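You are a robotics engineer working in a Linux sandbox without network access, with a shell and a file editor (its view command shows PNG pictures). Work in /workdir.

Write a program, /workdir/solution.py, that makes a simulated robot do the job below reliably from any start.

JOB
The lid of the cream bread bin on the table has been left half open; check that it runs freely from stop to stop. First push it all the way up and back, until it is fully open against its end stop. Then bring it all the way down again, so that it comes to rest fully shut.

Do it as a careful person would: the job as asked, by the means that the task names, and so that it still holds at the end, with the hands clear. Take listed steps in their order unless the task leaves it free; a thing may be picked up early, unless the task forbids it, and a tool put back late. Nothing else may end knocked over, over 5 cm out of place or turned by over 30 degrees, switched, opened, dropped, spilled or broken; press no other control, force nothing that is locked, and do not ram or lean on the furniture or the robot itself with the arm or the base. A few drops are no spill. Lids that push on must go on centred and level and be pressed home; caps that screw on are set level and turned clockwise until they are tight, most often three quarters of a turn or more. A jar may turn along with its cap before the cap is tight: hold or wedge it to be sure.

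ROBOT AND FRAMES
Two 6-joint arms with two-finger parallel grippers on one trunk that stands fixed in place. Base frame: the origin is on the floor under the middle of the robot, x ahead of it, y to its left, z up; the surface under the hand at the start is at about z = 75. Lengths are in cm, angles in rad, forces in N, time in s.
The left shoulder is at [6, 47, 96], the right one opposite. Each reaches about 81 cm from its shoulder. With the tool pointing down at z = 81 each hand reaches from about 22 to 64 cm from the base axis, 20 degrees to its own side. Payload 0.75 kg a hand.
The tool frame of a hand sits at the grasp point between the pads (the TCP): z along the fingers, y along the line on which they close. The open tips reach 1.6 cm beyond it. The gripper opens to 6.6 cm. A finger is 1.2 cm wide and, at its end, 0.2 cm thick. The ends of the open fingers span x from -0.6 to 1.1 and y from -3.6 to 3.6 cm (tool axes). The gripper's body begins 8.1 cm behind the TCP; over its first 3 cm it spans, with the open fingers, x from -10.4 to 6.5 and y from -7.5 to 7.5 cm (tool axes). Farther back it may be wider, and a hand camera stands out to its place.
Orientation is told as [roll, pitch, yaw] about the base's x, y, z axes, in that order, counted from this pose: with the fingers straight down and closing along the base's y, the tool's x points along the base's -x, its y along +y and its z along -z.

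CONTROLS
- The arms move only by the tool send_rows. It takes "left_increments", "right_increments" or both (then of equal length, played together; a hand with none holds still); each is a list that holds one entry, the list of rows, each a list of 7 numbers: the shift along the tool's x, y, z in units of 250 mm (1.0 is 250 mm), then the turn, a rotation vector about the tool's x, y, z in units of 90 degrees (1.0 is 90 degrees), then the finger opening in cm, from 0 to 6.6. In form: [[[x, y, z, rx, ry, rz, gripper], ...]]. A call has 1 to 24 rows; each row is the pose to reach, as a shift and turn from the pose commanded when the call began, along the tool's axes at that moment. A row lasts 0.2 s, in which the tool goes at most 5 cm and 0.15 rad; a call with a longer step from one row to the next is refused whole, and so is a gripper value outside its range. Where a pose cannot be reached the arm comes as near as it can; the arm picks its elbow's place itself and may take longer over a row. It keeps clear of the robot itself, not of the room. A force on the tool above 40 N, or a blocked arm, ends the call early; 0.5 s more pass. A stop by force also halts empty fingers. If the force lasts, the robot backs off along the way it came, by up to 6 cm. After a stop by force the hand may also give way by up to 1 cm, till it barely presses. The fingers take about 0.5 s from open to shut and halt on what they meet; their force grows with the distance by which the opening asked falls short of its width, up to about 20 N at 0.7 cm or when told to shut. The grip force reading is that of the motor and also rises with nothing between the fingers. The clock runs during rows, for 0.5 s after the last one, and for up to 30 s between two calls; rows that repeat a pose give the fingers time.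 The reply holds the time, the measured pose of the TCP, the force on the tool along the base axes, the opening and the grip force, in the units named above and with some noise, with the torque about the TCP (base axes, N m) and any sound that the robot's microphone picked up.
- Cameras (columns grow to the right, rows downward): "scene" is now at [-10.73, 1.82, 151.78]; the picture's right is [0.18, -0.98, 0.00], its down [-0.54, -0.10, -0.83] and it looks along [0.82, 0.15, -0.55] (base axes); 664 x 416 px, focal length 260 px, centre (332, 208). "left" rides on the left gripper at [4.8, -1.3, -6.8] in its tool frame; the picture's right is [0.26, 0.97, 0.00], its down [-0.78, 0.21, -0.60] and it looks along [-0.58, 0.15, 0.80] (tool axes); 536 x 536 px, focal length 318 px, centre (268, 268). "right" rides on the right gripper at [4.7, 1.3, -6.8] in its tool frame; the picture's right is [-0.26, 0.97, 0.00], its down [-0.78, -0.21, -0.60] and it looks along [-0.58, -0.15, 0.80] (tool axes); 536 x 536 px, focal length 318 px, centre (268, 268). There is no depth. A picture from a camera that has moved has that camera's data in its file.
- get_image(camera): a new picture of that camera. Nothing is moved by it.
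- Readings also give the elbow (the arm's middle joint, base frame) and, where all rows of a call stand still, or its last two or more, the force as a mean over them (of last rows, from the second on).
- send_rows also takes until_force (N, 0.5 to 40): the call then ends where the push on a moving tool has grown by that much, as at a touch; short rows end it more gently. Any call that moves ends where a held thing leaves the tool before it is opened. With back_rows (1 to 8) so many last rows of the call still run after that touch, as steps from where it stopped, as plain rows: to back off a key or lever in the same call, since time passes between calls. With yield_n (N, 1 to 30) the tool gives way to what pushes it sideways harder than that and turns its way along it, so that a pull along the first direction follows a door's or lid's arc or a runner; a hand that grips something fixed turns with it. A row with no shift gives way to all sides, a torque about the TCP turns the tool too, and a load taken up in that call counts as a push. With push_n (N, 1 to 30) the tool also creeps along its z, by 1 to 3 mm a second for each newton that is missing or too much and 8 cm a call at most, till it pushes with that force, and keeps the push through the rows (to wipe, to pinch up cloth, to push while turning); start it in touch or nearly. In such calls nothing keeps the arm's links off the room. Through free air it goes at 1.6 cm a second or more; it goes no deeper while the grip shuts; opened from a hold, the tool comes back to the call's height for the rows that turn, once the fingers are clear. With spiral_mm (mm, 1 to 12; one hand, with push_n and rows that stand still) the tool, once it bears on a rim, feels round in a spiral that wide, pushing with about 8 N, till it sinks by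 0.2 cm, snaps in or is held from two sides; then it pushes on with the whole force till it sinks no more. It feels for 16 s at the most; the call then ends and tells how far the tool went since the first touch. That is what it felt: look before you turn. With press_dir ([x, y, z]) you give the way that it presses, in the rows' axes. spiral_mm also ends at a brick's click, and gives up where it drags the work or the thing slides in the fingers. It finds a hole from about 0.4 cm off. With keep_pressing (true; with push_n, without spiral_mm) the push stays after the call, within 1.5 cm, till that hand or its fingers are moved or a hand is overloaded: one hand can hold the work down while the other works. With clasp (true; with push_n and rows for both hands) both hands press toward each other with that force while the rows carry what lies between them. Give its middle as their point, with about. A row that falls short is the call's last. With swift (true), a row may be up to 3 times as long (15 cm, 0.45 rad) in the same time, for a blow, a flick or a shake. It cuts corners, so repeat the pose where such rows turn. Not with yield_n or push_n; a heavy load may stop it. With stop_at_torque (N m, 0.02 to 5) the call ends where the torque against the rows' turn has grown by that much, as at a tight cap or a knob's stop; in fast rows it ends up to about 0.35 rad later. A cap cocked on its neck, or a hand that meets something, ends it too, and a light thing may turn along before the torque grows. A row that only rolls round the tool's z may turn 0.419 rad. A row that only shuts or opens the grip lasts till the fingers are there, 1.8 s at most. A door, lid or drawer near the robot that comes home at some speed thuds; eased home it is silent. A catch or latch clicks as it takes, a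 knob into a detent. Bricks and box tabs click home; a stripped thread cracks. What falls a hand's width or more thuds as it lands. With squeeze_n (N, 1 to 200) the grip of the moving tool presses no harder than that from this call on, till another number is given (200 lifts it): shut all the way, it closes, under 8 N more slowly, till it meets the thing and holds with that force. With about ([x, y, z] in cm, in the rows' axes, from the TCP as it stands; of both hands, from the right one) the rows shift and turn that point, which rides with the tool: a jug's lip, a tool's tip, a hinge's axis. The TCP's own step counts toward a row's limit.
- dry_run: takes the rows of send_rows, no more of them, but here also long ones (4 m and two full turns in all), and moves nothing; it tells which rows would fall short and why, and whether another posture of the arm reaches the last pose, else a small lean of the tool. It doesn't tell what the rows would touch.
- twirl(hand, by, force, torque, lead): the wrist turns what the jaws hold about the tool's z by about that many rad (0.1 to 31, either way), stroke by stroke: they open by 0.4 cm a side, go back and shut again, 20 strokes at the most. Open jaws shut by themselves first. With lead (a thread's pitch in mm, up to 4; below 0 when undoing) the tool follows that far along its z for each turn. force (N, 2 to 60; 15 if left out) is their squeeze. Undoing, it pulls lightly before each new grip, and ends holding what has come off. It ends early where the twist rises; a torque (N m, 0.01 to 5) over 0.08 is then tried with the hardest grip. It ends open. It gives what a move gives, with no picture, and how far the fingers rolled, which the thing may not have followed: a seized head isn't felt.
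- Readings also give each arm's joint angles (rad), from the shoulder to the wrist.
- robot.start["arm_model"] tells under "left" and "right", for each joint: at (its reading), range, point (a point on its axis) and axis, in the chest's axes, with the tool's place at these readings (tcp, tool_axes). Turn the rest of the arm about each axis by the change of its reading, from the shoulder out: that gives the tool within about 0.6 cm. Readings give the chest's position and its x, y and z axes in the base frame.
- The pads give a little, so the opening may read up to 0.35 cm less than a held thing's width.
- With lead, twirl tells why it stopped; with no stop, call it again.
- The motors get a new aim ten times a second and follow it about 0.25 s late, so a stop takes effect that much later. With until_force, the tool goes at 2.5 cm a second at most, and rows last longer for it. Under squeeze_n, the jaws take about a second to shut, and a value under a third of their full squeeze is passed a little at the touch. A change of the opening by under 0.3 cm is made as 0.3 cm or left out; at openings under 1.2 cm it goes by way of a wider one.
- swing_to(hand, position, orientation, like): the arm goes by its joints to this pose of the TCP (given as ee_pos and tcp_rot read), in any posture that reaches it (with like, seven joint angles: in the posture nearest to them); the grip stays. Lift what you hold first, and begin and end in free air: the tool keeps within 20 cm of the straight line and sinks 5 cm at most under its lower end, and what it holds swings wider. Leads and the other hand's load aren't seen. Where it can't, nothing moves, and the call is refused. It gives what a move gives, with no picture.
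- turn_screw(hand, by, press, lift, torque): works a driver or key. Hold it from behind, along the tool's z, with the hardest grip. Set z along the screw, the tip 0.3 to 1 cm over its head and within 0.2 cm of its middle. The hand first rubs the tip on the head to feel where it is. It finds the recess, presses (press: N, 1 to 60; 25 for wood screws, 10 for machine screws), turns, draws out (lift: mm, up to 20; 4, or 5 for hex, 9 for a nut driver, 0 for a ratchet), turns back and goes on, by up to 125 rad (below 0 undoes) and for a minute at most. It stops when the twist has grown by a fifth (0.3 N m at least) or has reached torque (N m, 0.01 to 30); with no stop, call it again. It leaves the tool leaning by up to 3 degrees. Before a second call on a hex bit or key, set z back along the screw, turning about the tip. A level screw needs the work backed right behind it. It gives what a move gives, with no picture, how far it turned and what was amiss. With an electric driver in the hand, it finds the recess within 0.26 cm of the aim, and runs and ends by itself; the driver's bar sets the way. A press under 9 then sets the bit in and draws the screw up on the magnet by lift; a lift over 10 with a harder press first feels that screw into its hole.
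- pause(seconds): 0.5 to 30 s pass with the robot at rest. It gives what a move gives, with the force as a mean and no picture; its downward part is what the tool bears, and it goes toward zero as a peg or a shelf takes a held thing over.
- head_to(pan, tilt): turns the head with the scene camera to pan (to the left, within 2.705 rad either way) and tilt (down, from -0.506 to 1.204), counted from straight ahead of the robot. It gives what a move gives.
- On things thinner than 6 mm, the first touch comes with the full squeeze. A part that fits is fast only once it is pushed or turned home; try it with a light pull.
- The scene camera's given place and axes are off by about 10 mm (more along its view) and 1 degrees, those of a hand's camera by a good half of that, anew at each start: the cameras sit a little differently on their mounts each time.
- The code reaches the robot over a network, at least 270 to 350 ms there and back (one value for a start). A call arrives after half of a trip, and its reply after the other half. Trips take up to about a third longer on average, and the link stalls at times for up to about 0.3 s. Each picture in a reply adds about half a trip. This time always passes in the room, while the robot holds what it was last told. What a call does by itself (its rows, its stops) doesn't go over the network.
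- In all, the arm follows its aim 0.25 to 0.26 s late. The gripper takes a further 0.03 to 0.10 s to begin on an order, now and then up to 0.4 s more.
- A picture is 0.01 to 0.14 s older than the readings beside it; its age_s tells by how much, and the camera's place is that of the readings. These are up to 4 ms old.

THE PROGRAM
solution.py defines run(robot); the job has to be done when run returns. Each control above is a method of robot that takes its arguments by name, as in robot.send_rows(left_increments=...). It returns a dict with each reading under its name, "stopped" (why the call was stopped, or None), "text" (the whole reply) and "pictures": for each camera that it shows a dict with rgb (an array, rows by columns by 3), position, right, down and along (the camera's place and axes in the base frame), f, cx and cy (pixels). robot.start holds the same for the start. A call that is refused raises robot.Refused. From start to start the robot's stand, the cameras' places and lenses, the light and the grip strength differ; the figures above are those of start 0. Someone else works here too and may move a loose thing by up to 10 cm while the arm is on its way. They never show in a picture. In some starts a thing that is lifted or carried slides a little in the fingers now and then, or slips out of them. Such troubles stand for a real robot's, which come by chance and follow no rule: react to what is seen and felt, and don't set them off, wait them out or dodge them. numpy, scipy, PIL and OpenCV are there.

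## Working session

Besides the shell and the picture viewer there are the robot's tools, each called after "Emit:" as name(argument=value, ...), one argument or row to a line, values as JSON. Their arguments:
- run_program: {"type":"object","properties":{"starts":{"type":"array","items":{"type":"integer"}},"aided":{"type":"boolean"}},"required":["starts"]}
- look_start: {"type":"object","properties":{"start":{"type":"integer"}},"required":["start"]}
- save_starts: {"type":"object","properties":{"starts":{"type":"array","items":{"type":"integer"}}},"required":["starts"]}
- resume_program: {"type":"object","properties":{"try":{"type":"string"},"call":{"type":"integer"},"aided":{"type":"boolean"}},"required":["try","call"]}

Start 0 reads:
t: 0.0
left_ee_pos: [28.33, 6.02, 105.33]
left_tcp_rot: [0.014, 0.007, 0.0]
left_contact_force: [-0.3, 0.1, -0.8]
left_ft_torque: [-0.04, -0.06, 0.02]
left_grip_width: 6.6
left_grip_force: 0.1
left_joint angles: [1.072, 0.403, 0.0, 1.033, 0.0, 1.723, 1.072]
left_elbow: [14.3, 31.91, 121.3]
right_ee_pos: [36.08, -21.16, 105.49]
right_tcp_rot: [-0.009, 0.009, 0.0]
right_contact_force: [0.3, -0.2, -1.3]
right_ft_torque: [0.05, -0.03, 0.06]
right_grip_width: 6.6
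right_grip_force: 0.1
right_joint angles: [0.709, 0.134, 0.0, 1.421, 0.0, 1.6, 0.709]
right_elbow: [13.5, -40.59, 124.91]
chest position: [0.01, -0.01, 96.01]
chest axes: [[1.0, 0.0, 0.0], [0.0, 1.0, 0.0], [0.0, 0.0, 1.0]]
head pan, tilt: [0.18, 0.585]
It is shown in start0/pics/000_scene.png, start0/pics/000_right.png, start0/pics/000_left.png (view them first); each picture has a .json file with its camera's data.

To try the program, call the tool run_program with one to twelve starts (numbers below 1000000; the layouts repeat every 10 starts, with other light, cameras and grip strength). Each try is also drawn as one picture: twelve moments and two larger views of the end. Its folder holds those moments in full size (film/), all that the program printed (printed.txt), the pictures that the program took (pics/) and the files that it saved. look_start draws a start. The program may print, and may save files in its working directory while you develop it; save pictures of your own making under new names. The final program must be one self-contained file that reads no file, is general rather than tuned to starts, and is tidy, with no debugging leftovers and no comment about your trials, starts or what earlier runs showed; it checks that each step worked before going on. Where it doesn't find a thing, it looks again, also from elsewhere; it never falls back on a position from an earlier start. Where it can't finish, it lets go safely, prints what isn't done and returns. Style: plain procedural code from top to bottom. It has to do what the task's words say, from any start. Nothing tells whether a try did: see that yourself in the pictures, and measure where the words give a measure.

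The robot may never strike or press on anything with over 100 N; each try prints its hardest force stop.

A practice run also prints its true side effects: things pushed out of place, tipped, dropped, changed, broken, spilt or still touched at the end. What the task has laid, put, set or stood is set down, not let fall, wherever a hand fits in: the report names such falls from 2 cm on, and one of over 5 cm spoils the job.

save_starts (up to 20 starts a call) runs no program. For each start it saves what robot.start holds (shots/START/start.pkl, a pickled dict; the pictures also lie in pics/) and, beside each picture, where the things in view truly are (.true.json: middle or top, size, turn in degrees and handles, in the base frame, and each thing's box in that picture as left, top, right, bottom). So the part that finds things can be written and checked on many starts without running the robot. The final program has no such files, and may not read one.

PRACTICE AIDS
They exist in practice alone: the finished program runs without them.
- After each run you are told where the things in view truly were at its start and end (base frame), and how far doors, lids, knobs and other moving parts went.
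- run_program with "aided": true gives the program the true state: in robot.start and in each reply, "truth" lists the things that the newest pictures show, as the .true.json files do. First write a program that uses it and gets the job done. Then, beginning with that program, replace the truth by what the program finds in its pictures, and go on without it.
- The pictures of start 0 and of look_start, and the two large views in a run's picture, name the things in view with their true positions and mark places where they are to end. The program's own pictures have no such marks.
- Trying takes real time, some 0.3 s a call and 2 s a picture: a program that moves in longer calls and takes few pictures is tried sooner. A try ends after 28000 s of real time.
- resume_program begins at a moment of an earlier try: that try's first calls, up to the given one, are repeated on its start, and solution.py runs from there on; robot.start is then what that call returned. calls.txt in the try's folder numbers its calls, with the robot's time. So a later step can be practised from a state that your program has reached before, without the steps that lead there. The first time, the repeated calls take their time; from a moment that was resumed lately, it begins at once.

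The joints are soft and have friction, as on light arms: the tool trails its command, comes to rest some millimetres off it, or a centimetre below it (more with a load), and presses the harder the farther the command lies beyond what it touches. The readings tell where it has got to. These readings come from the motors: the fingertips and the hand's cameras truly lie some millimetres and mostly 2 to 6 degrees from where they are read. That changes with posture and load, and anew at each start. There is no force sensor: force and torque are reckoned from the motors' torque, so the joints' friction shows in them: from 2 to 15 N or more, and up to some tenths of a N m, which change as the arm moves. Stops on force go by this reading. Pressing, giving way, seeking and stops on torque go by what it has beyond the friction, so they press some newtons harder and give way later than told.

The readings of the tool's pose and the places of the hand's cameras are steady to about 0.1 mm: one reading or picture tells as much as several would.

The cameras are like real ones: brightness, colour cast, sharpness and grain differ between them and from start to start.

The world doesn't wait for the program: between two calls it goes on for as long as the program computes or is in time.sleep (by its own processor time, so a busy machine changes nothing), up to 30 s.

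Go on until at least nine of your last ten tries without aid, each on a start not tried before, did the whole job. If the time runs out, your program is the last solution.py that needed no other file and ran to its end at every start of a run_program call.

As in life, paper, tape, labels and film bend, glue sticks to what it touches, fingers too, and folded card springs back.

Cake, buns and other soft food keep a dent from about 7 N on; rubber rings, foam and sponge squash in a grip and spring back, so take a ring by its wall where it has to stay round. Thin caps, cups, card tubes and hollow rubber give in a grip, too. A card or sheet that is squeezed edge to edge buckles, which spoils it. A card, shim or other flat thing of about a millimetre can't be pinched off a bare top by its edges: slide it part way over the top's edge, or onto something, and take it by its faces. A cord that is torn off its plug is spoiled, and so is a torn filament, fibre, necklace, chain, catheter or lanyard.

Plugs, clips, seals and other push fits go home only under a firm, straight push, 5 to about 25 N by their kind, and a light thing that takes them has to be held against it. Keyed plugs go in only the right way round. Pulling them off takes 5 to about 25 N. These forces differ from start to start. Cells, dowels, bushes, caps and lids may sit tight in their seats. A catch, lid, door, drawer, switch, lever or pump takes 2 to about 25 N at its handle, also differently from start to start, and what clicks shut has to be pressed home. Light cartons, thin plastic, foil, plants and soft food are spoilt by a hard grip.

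```bash
cd /workdir; ls -laR . | head -50; cat start0/pics/*.json
```

```text
.:
total 16
drwxr-xr-x  4 agent agent 4096 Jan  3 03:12 .
drwxr-xr-x 22 root  root  4096 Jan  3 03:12 ..
drwxr-xr-x  2 agent agent 4096 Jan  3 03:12 pics
drwxr-xr-x  3 agent agent 4096 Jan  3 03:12 start0

./pics:
total 8
drwxr-xr-x 2 agent agent 4096 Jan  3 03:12 .
drwxr-xr-x 4 agent agent 4096 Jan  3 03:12 ..

./start0:
total 12
drwxr-xr-x 3 agent agent 4096 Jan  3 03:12 .
drwxr-xr-x 4 agent agent 4096 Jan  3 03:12 ..
drwxr-xr-x 2 agent agent 4096 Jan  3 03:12 pics

./start0/pics:
total 960
drwxr-xr-x 2 agent agent   4096 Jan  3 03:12 .
drwxr-xr-x 3 agent agent   4096 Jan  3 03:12 ..
-rw-r--r-- 1 agent agent    194 Jan  1  1970 000_left.json
-rw-r--r-- 1 agent agent 284532 Jan  1  1970 000_left.png
-rw-r--r-- 1 agent agent    195 Jan  1  1970 000_right.json
-rw-r--r-- 1 agent agent 292171 Jan  1  1970 000_right.png
-rw-r--r-- 1 agent agent    195 Jan  1  1970 000_scene.json
-rw-r--r-- 1 agent agent 379768 Jan  1  1970 000_scene.png
{"position": [23.59, 4.62, 112.09], "right": [-0.2563, 0.9664, 0.0164], "down": [0.7801, 0.1968, 0.5939], "along": [0.5708, 0.165, -0.8043], "f": 317.6, "cx": 268.0, "cy": 268.0, "age_s": 0.037}{"position": [31.36, -19.94, 112.16], "right": [0.2555, 0.9667, -0.009], "down": [0.7809, -0.2008, 0.5915], "along": [0.57, -0.1581, -0.8063], "f": 317.6, "cx": 268.0, "cy": 268.0, "age_s": 0.04}{"position": [-10.73, 1.82, 151.78], "right": [0.1792, -0.9838, 0.0], "down": [-0.5434, -0.099, -0.8336], "along": [0.8201, 0.1494, -0.5524], "f": 259.9, "cx": 332.0, "cy": 208.0, "age_s": 0.024}
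```

View /workdir/start0/pics/000_scene.png

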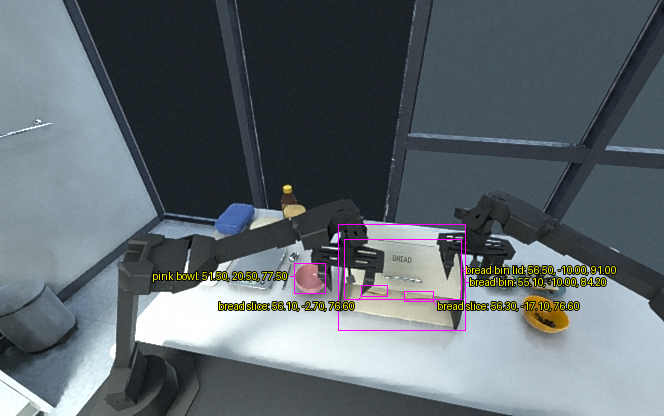

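View /workdir/start0/pics/000_left.png

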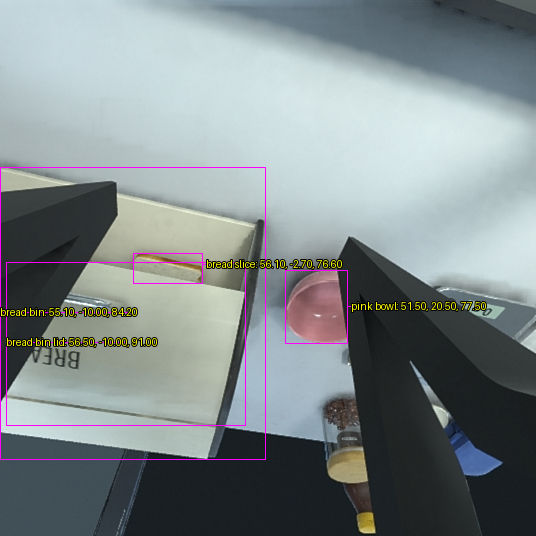

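View /workdir/start0/pics/000_right.png

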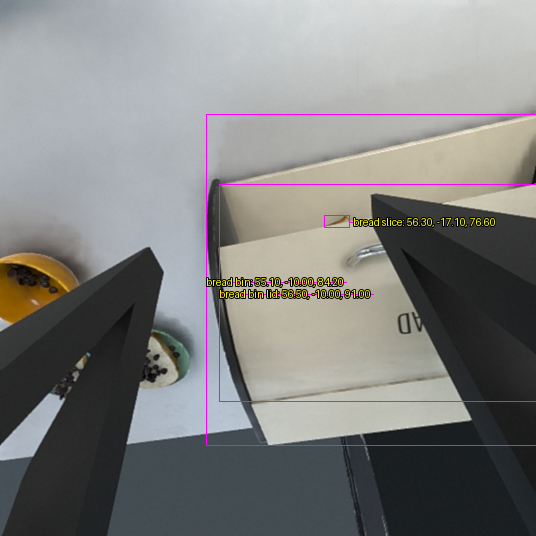

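Emit:
save_starts(
  starts=[0,1,2,3,4,5,6,7,8,9,10,11,12,13,14,15,16,17,18,19],
)

```text
shots/0: start.pkl, pics/000_scene.true.json, pics/000_right.true.json, pics/000_left.true.json
shots/1: start.pkl, pics/000_scene.true.json, pics/000_right.true.json, pics/000_left.true.json
shots/2: start.pkl, pics/000_scene.true.json, pics/000_right.true.json, pics/000_left.true.json
shots/3: start.pkl, pics/000_scene.true.json, pics/000_right.true.json, pics/000_left.true.json
shots/4: start.pkl, pics/000_scene.true.json, pics/000_right.true.json, pics/000_left.true.json
shots/5: start.pkl, pics/000_scene.true.json, pics/000_right.true.json, pics/000_left.true.json
shots/6: start.pkl, pics/000_scene.true.json, pics/000_right.true.json, pics/000_left.true.json
shots/7: start.pkl, pics/000_scene.true.json, pics/000_right.true.json, pics/000_left.true.json
shots/8: start.pkl, pics/000_scene.true.json, pics/000_right.true.json, pics/000_left.true.json
shots/9: start.pkl, pics/000_scene.true.json, pics/000_right.true.json, pics/000_left.true.json
shots/10: start.pkl, pics/000_scene.true.json, pics/000_right.true.json, pics/000_left.true.json
shots/11: start.pkl, pics/000_scene.true.json, pics/000_right.true.json, pics/000_left.true.json
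shots/12: start.pkl, pics/000_scene.true.json, pics/000_right.true.json, pics/000_left.true.json
shots/13: start.pkl, pics/000_scene.true.json, pics/000_right.true.json, pics/000_left.true.json
shots/14: start.pkl, pics/000_scene.true.json, pics/000_right.true.json, pics/000_left.true.json
shots/15: start.pkl, pics/000_scene.true.json, pics/000_right.true.json, pics/000_left.true.json
shots/16: start.pkl, pics/000_scene.true.json, pics/000_right.true.json, pics/000_left.true.json
shots/17: start.pkl, pics/000_scene.true.json, pics/000_right.true.json, pics/000_left.true.json
shots/18: start.pkl, pics/000_scene.true.json, pics/000_right.true.json, pics/000_left.true.json
shots/19: start.pkl, pics/000_scene.true.json, pics/000_right.true.json, pics/000_left.true.json
```

```bash
cd /workdir; ls -R shots | head -40; nproc; python3 -V; python3 -c "import cv2,scipy,numpy;print(cv2.__version__,scipy.__version__,numpy.__version__)"; pip list 2>/dev/null
```

```text
shots:
0
1
10
11
12
13
14
15
16
17
18
19
2
3
4
5
6
7
8
9

shots/0:
pics
start.pkl

shots/0/pics:
000_left.json
000_left.png
000_left.true.json
000_right.json
000_right.png
000_right.true.json
000_scene.json
000_scene.png
000_scene.true.json

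shots/1:
pics
start.pkl
2
Python 3.13.15
4.12.0 1.16.1 2.3.5
```

```bash
cd /workdir; cat shots/0/pics/000_scene.true.json; echo; python3 -c "
import pickle,json
d=pickle.load(open('shots/0/start.pkl','rb'))
for k,v in d.items():
    if k!='pictures': print(k,':',v)
print({k:list(v) for k,v in d['pictures'].items()})
"
python3 -c "
import json,pickle
for s in range(20):
    t=json.load(open(f'shots/{s}/pics/000_scene.true.json'))
    d=pickle.load(open(f'shots/{s}/start.pkl','rb'))
    print(s, d['left_ee_pos'], d['right_ee_pos'])
    for x in (t if isinstance(t,list) else t.get('things',[])):
        if 'bin' in x['name']: print('   ',x)
"
```

```text
{"time_s": 0.0, "things": [{"name": "bread bin lid", "centre": [56.5, -10.0, 91.0], "handles": [[45.5, -10.0, 91.1]], "moves": "turns", "axis": [0.0, 1.0, 0.0], "pivot": [59.5, -10.0, 76.0], "now": 35.0, "shut_open": [0.0, 78.0], "box": [344, 239, 461, 299]}, {"name": "bread bin", "centre": [55.1, -10.0, 84.2], "size": [38.0, 26.2, 18.5], "yaw": -90.0, "tilt": 0, "foot_top_z": [75.0, 93.5], "box": [338, 224, 465, 330]}, {"name": "bread slice", "centre": [56.3, -17.1, 76.6], "corners": [[62.0, -19.7, 76.6], [60.3, -12.8, 76.6], [50.1, -13.7, 76.3], [51.8, -22.5, 76.5]], "top_z": 77.2, "box": [404, 291, 433, 301]}, {"name": "pink bowl", "centre": [51.5, 20.5, 77.5], "size": [12.1, 11.9, 5.0], "yaw": -90.0, "tilt": 0, "foot_top_z": [75.0, 79.9], "box": [294, 263, 325, 293]}, {"name": "bread slice", "centre": [56.1, -2.7, 76.6], "corners": [[61.3, 0.5, 76.6], [50.8, 1.9, 77.0], [51.0, -6.8, 76.3], [61.2, -6.2, 77.1]], "top_z": 77.2, "box": [361, 285, 387, 296]}]}
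stopped : None
text : t: 0.0
left_ee_pos: [28.33, 6.02, 105.33]
left_tcp_rot: [0.014, 0.007, 0.0]
left_contact_force: [-0.3, 0.1, -0.8]
left_ft_torque: [-0.04, -0.06, 0.02]
left_grip_width: 6.6
left_grip_force: 0.1
left_joint angles: [1.072, 0.403, 0.0, 1.033, 0.0, 1.723, 1.072]
left_elbow: [14.3, 31.91, 121.3]
right_ee_pos: [36.08, -21.16, 105.49]
right_tcp_rot: [-0.009, 0.009, 0.0]
right_contact_force: [0.3, -0.2, -1.3]
right_ft_torque: [0.05, -0.03, 0.06]
right_grip_width: 6.6
right_grip_force: 0.1
right_joint angles: [0.709, 0.134, 0.0, 1.421, 0.0, 1.6, 0.709]
right_elbow: [13.5, -40.59, 124.91]
chest position: [0.01, -0.01, 96.01]
chest axes: [[1.0, 0.0, 0.0], [0.0, 1.0, 0.0], [0.0, 0.0, 1.0]]
head pan, tilt: [0.18, 0.585]
t : 0.0
left_ee_pos : [28.33, 6.02, 105.33]
left_tcp_rot : [0.014, 0.007, 0.0]
left_contact_force : [-0.3, 0.1, -0.8]
left_ft_torque : [-0.04, -0.06, 0.02]
left_grip_width : 6.6
left_grip_force : 0.1
left_joint angles : [1.072, 0.403, 0.0, 1.033, 0.0, 1.723, 1.072]
left_elbow : [14.3, 31.91, 121.3]
right_ee_pos : [36.08, -21.16, 105.49]
right_tcp_rot : [-0.009, 0.009, 0.0]
right_contact_force : [0.3, -0.2, -1.3]
right_ft_torque : [0.05, -0.03, 0.06]
right_grip_width : 6.6
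right_grip_force : 0.1
right_joint angles : [0.709, 0.134, 0.0, 1.421, 0.0, 1.6, 0.709]
right_elbow : [13.5, -40.59, 124.91]
chest position : [0.01, -0.01, 96.01]
chest axes : [[1.0, 0.0, 0.0], [0.0, 1.0, 0.0], [0.0, 0.0, 1.0]]
head pan, tilt : [0.18, 0.585]
arm_model : {'left': {'at': [1.07181, 0.40335, 0.0, 1.03254, 0.00052, 1.72177, 1.07128], 'range': [[-3.05433, 3.05433], [-1.81514, 1.22173], [0.0, 0.0], [0.03491, 3.10669], [-3.05433, 3.05433], [-1.8326, 2.19911], [-3.05433, 3.05433]], 'point': [[6.0, 47.0, -4.8], [6.0, 47.0, 0.0], [6.0, 47.0, 0.0], [14.26, 31.85, 25.26], [23.74, 14.45, 27.95], [28.48, 5.75, 29.29], [28.4, 5.89, 18.82]], 'axis': [[0.0, 0.0, -1.0], [0.8781, 0.4785, 0.0], [0.0, 0.0, 0.0], [0.8781, 0.4785, 0.0], [-0.4742, 0.8701, -0.1346], [0.8781, 0.4785, -0.0004], [0.0081, -0.0139, 0.9999]], 'slides': [False, False, False, False, False, False, False], 'tcp': [28.33, 6.03, 9.32], 'tool_axes': [[-1.0, -0.0002, 0.0073], [-0.0001, 0.9999, 0.0139], [-0.0073, 0.0139, -0.9999]]}, 'right': {'at': [0.70948, 0.13352, 0.0, 1.42, -0.00035, 1.60047, 0.70825], 'range': [[-3.05433, 3.05433], [-1.81514, 1.22173], [0.0, 0.0], [0.03491, 3.10669], [-3.05433, 3.05433], [-1.8326, 2.19911], [-3.05433, 3.05433]], 'point': [[6.0, -47.0, -4.81], [6.0, -47.0, 0.0], [6.0, -47.0, 0.0], [13.51, -40.55, 28.94], [28.68, -27.53, 29.28], [36.27, -21.01, 29.46], [36.17, -21.1, 18.98]], 'axis': [[0.0, 0.0, 1.0], [-0.6514, 0.7587, 0.0], [0.0, 0.0, 0.0], [-0.6514, 0.7587, 0.0], [0.7586, 0.6513, 0.0172], [-0.6514, 0.7587, -0.0003], [-0.0093, -0.0083, -0.9999]], 'slides': [False, False, False, False, False, False, False], 'tcp': [36.09, -21.18, 9.48], 'tool_axes': [[-1.0, -0.0004, 0.0085], [-0.0004, 1.0, -0.0083], [-0.0085, -0.0083, -0.9999]]}}
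{'scene': ['position', 'right', 'down', 'along', 'f', 'cx', 'cy', 'age_s', 'rgb'], 'right': ['position', 'right', 'down', 'along', 'f', 'cx', 'cy', 'age_s', 'rgb'], 'left': ['position', 'right', 'down', 'along', 'f', 'cx', 'cy', 'age_s', 'rgb']}
0 [28.33, 6.02, 105.33] [36.08, -21.16, 105.49]
    {'name': 'bread bin lid', 'centre': [56.5, -10.0, 91.0], 'handles': [[45.5, -10.0, 91.1]], 'moves': 'turns', 'axis': [0.0, 1.0, 0.0], 'pivot': [59.5, -10.0, 76.0], 'now': 35.0, 'shut_open': [0.0, 78.0], 'box': [344, 239, 461, 299]}
    {'name': 'bread bin', 'centre': [55.1, -10.0, 84.2], 'size': [38.0, 26.2, 18.5], 'yaw': -90.0, 'tilt': 0, 'foot_top_z': [75.0, 93.5], 'box': [338, 224, 465, 330]}
1 [28.92, 2.61, 105.41] [37.68, -31.7, 109.81]
    {'name': 'bread bin lid', 'centre': [51.5, -10.0, 91.0], 'handles': [[40.5, -10.0, 91.1]], 'moves': 'turns', 'axis': [0.0, 1.0, 0.0], 'pivot': [54.5, -10.0, 76.0], 'now': 35.0, 'shut_open': [0.0, 78.0], 'box': [215, 172, 356, 261]}
    {'name': 'bread bin', 'centre': [50.1, -10.0, 84.2], 'size': [38.0, 26.2, 18.5], 'yaw': -90.0, 'tilt': 0, 'foot_top_z': [75.0, 93.5], 'box': [205, 155, 363, 295]}
2 [28.15, 7.2, 105.37] [35.03, -22.82, 105.44]
    {'name': 'bread bin lid', 'centre': [61.5, -5.0, 91.0], 'handles': [[50.5, -5.0, 91.1]], 'moves': 'turns', 'axis': [0.0, 1.0, 0.0], 'pivot': [64.5, -5.0, 76.0], 'now': 35.0, 'shut_open': [0.0, 78.0], 'box': [248, 130, 358, 189]}
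    {'name': 'bread bin', 'centre': [60.1, -5.0, 84.2], 'size': [38.0, 26.2, 18.5], 'yaw': -90.0, 'tilt': 0, 'foot_top_z': [75.0, 93.5], 'box': [245, 116, 362, 217]}
3 [28.45, 5.74, 105.44] [32.19, -26.71, 112.08]
    {'name': 'bread bin lid', 'centre': [56.5, -10.0, 91.0], 'handles': [[45.5, -10.0, 91.1]], 'moves': 'turns', 'axis': [0.0, 1.0, 0.0], 'pivot': [59.5, -10.0, 76.0], 'now': 35.0, 'shut_open': [0.0, 78.0], 'box': [323, 149, 434, 197]}
    {'name': 'bread bin', 'centre': [55.1, -10.0, 84.2], 'size': [38.0, 26.2, 18.5], 'yaw': -90.0, 'tilt': 0, 'foot_top_z': [75.0, 93.5], 'box': [320, 134, 437, 224]}
4 [28.44, 5.79, 105.3] [28.23, -21.36, 114.45]
    {'name': 'bread bin lid', 'centre': [51.5, -10.0, 91.0], 'handles': [[40.5, -10.0, 91.1]], 'moves': 'turns', 'axis': [0.0, 1.0, 0.0], 'pivot': [54.5, -10.0, 76.0], 'now': 35.0, 'shut_open': [0.0, 78.0], 'box': [217, 201, 337, 278]}
    {'name': 'bread bin', 'centre': [50.1, -10.0, 84.2], 'size': [38.0, 26.2, 18.5], 'yaw': -90.0, 'tilt': 0, 'foot_top_z': [75.0, 93.5], 'box': [210, 188, 343, 308]}
5 [27.28, 9.9, 107.51] [34.8, -23.25, 105.49]
    {'name': 'bread bin lid', 'centre': [61.5, -5.0, 91.0], 'handles': [[50.5, -5.0, 91.1]], 'moves': 'turns', 'axis': [0.0, 1.0, 0.0], 'pivot': [64.5, -5.0, 76.0], 'now': 35.0, 'shut_open': [0.0, 78.0], 'box': [348, 221, 465, 286]}
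    {'name': 'bread bin', 'centre': [60.1, -5.0, 84.2], 'size': [38.0, 26.2, 18.5], 'yaw': -90.0, 'tilt': 0, 'foot_top_z': [75.0, 93.5], 'box': [340, 207, 469, 318]}
6 [28.62, 4.94, 105.42] [30.7, -17.75, 111.8]
    {'name': 'bread bin lid', 'centre': [56.5, -10.0, 91.0], 'handles': [[45.5, -10.0, 91.1]], 'moves': 'turns', 'axis': [0.0, 1.0, 0.0], 'pivot': [59.5, -10.0, 76.0], 'now': 35.0, 'shut_open': [0.0, 78.0], 'box': [334, 227, 478, 296]}
    {'name': 'bread bin', 'centre': [55.1, -10.0, 84.2], 'size': [38.0, 26.2, 18.5], 'yaw': -90.0, 'tilt': 0, 'foot_top_z': [75.0, 93.5], 'box': [328, 208, 483, 334]}
7 [28.93, 2.07, 105.29] [34.69, -23.39, 109.35]
    {'name': 'bread bin lid', 'centre': [51.5, -10.0, 91.0], 'handles': [[40.5, -10.0, 91.1]], 'moves': 'turns', 'axis': [0.0, 1.0, 0.0], 'pivot': [54.5, -10.0, 76.0], 'now': 35.0, 'shut_open': [0.0, 78.0], 'box': [242, 171, 389, 250]}
    {'name': 'bread bin', 'centre': [50.1, -10.0, 84.2], 'size': [38.0, 26.2, 18.5], 'yaw': -90.0, 'tilt': 0, 'foot_top_z': [75.0, 93.5], 'box': [236, 152, 394, 287]}
8 [27.76, 8.44, 105.36] [31.29, -16.64, 105.5]
    {'name': 'bread bin lid', 'centre': [61.5, -5.0, 91.0], 'handles': [[50.5, -5.0, 91.1]], 'moves': 'turns', 'axis': [0.0, 1.0, 0.0], 'pivot': [64.5, -5.0, 76.0], 'now': 35.0, 'shut_open': [0.0, 78.0], 'box': [328, 142, 460, 210]}
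    {'name': 'bread bin', 'centre': [60.1, -5.0, 84.2], 'size': [38.0, 26.2, 18.5], 'yaw': -90.0, 'tilt': 0, 'foot_top_z': [75.0, 93.5], 'box': [316, 125, 464, 245]}
9 [28.57, 5.38, 105.37] [33.66, -24.89, 105.55]
    {'name': 'bread bin lid', 'centre': [56.5, -10.0, 91.0], 'handles': [[45.5, -10.0, 91.1]], 'moves': 'turns', 'axis': [0.0, 1.0, 0.0], 'pivot': [59.5, -10.0, 76.0], 'now': 35.0, 'shut_open': [0.0, 78.0], 'box': [183, 127, 330, 218]}
    {'name': 'bread bin', 'centre': [55.1, -10.0, 84.2], 'size': [38.0, 26.2, 18.5], 'yaw': -90.0, 'tilt': 0, 'foot_top_z': [75.0, 93.5], 'box': [177, 109, 338, 254]}
10 [27.84, 8.11, 105.36] [28.16, -21.61, 113.92]
    {'name': 'bread bin lid', 'centre': [56.5, -10.0, 91.0], 'handles': [[45.5, -10.0, 91.1]], 'moves': 'turns', 'axis': [0.0, 1.0, 0.0], 'pivot': [59.5, -10.0, 76.0], 'now': 35.0, 'shut_open': [0.0, 78.0], 'box': [322, 189, 450, 246]}
    {'name': 'bread bin', 'centre': [55.1, -10.0, 84.2], 'size': [38.0, 26.2, 18.5], 'yaw': -90.0, 'tilt': 0, 'foot_top_z': [75.0, 93.5], 'box': [318, 172, 455, 279]}
11 [28.3, 6.58, 105.45] [37.52, -34.03, 107.97]
    {'name': 'bread bin lid', 'centre': [51.5, -10.0, 91.0], 'handles': [[40.5, -10.0, 91.1]], 'moves': 'turns', 'axis': [0.0, 1.0, 0.0], 'pivot': [54.5, -10.0, 76.0], 'now': 35.0, 'shut_open': [0.0, 78.0], 'box': [253, 156, 381, 225]}
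    {'name': 'bread bin', 'centre': [50.1, -10.0, 84.2], 'size': [38.0, 26.2, 18.5], 'yaw': -90.0, 'tilt': 0, 'foot_top_z': [75.0, 93.5], 'box': [249, 140, 385, 256]}
12 [28.31, 6.42, 105.34] [32.57, -13.92, 105.41]
    {'name': 'bread bin lid', 'centre': [61.5, -5.0, 91.0], 'handles': [[50.5, -5.0, 91.1]], 'moves': 'turns', 'axis': [0.0, 1.0, 0.0], 'pivot': [64.5, -5.0, 76.0], 'now': 35.0, 'shut_open': [0.0, 78.0], 'box': [286, 113, 423, 171]}
    {'name': 'bread bin', 'centre': [60.1, -5.0, 84.2], 'size': [38.0, 26.2, 18.5], 'yaw': -90.0, 'tilt': 0, 'foot_top_z': [75.0, 93.5], 'box': [282, 94, 428, 206]}
13 [28.58, 4.99, 105.39] [32.65, -26.17, 111.54]
    {'name': 'bread bin lid', 'centre': [56.5, -10.0, 91.0], 'handles': [[45.5, -10.0, 91.1]], 'moves': 'turns', 'axis': [0.0, 1.0, 0.0], 'pivot': [59.5, -10.0, 76.0], 'now': 35.0, 'shut_open': [0.0, 78.0], 'box': [306, 145, 419, 192]}
    {'name': 'bread bin', 'centre': [55.1, -10.0, 84.2], 'size': [38.0, 26.2, 18.5], 'yaw': -90.0, 'tilt': 0, 'foot_top_z': [75.0, 93.5], 'box': [303, 130, 423, 221]}
14 [28.87, 2.96, 105.25] [28.84, -20.53, 113.24]
    {'name': 'bread bin lid', 'centre': [51.5, -10.0, 91.0], 'handles': [[40.5, -10.0, 91.1]], 'moves': 'turns', 'axis': [0.0, 1.0, 0.0], 'pivot': [54.5, -10.0, 76.0], 'now': 35.0, 'shut_open': [0.0, 78.0], 'box': [214, 162, 350, 245]}
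    {'name': 'bread bin', 'centre': [50.1, -10.0, 84.2], 'size': [38.0, 26.2, 18.5], 'yaw': -90.0, 'tilt': 0, 'foot_top_z': [75.0, 93.5], 'box': [210, 146, 357, 278]}
15 [28.26, 6.57, 105.31] [30.1, -18.74, 109.63]
    {'name': 'bread bin lid', 'centre': [61.5, -5.0, 91.0], 'handles': [[50.5, -5.0, 91.1]], 'moves': 'turns', 'axis': [0.0, 1.0, 0.0], 'pivot': [64.5, -5.0, 76.0], 'now': 35.0, 'shut_open': [0.0, 78.0], 'box': [323, 206, 454, 268]}
    {'name': 'bread bin', 'centre': [60.1, -5.0, 84.2], 'size': [38.0, 26.2, 18.5], 'yaw': -90.0, 'tilt': 0, 'foot_top_z': [75.0, 93.5], 'box': [318, 189, 457, 302]}
16 [28.77, 3.85, 105.41] [38.24, -33.01, 105.53]
    {'name': 'bread bin lid', 'centre': [56.5, -10.0, 91.0], 'handles': [[45.5, -10.0, 91.1]], 'moves': 'turns', 'axis': [0.0, 1.0, 0.0], 'pivot': [59.5, -10.0, 76.0], 'now': 35.0, 'shut_open': [0.0, 78.0], 'box': [326, 161, 472, 229]}
    {'name': 'bread bin', 'centre': [55.1, -10.0, 84.2], 'size': [38.0, 26.2, 18.5], 'yaw': -90.0, 'tilt': 0, 'foot_top_z': [75.0, 93.5], 'box': [320, 143, 477, 265]}
17 [28.93, 2.22, 105.29] [29.68, -19.38, 112.17]
    {'name': 'bread bin lid', 'centre': [51.5, -10.0, 91.0], 'handles': [[40.5, -10.0, 91.1]], 'moves': 'turns', 'axis': [0.0, 1.0, 0.0], 'pivot': [54.5, -10.0, 76.0], 'now': 35.0, 'shut_open': [0.0, 78.0], 'box': [301, 211, 420, 265]}
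    {'name': 'bread bin', 'centre': [50.1, -10.0, 84.2], 'size': [38.0, 26.2, 18.5], 'yaw': -90.0, 'tilt': 0, 'foot_top_z': [75.0, 93.5], 'box': [298, 196, 424, 295]}
18 [28.32, 6.13, 105.3] [32.43, -14.33, 105.45]
    {'name': 'bread bin lid', 'centre': [61.5, -5.0, 91.0], 'handles': [[50.5, -5.0, 91.1]], 'moves': 'turns', 'axis': [0.0, 1.0, 0.0], 'pivot': [64.5, -5.0, 76.0], 'now': 35.0, 'shut_open': [0.0, 78.0], 'box': [302, 182, 431, 238]}
    {'name': 'bread bin', 'centre': [60.1, -5.0, 84.2], 'size': [38.0, 26.2, 18.5], 'yaw': -90.0, 'tilt': 0, 'foot_top_z': [75.0, 93.5], 'box': [298, 166, 436, 272]}
19 [28.05, 7.59, 105.41] [36.77, -25.2, 105.52]
    {'name': 'bread bin lid', 'centre': [56.5, -10.0, 91.0], 'handles': [[45.5, -10.0, 91.1]], 'moves': 'turns', 'axis': [0.0, 1.0, 0.0], 'pivot': [59.5, -10.0, 76.0], 'now': 35.0, 'shut_open': [0.0, 78.0], 'box': [195, 184, 332, 269]}
    {'name': 'bread bin', 'centre': [55.1, -10.0, 84.2], 'size': [38.0, 26.2, 18.5], 'yaw': -90.0, 'tilt': 0, 'foot_top_z': [75.0, 93.5], 'box': [188, 170, 340, 302]}
```

```bash
cd /workdir; python3 -c "
import pickle,numpy as np
from PIL import Image
for cam,cols,nm in (('scene',3,'s'),):
  for part in range(2):
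    ims=[pickle.load(open(f'shots/{s}/start.pkl','rb'))['pictures'][cam]['rgb'] for s in range(part*9,part*9+9)]
    Image.fromarray(np.vstack([np.hstack(ims[i*3:i*3+3]) for i in range(3)])).save(f'pics/m_{nm}{part}.png')
ims=[pickle.load(open(f'shots/{s}/start.pkl','rb'))['pictures']['right']['rgb'] for s in range(12)]
Image.fromarray(np.vstack([np.hstack(ims[i*4:i*4+4]) for i in range(3)])).save(f'pics/m_r.png')
"
```

```text
(no output)
```

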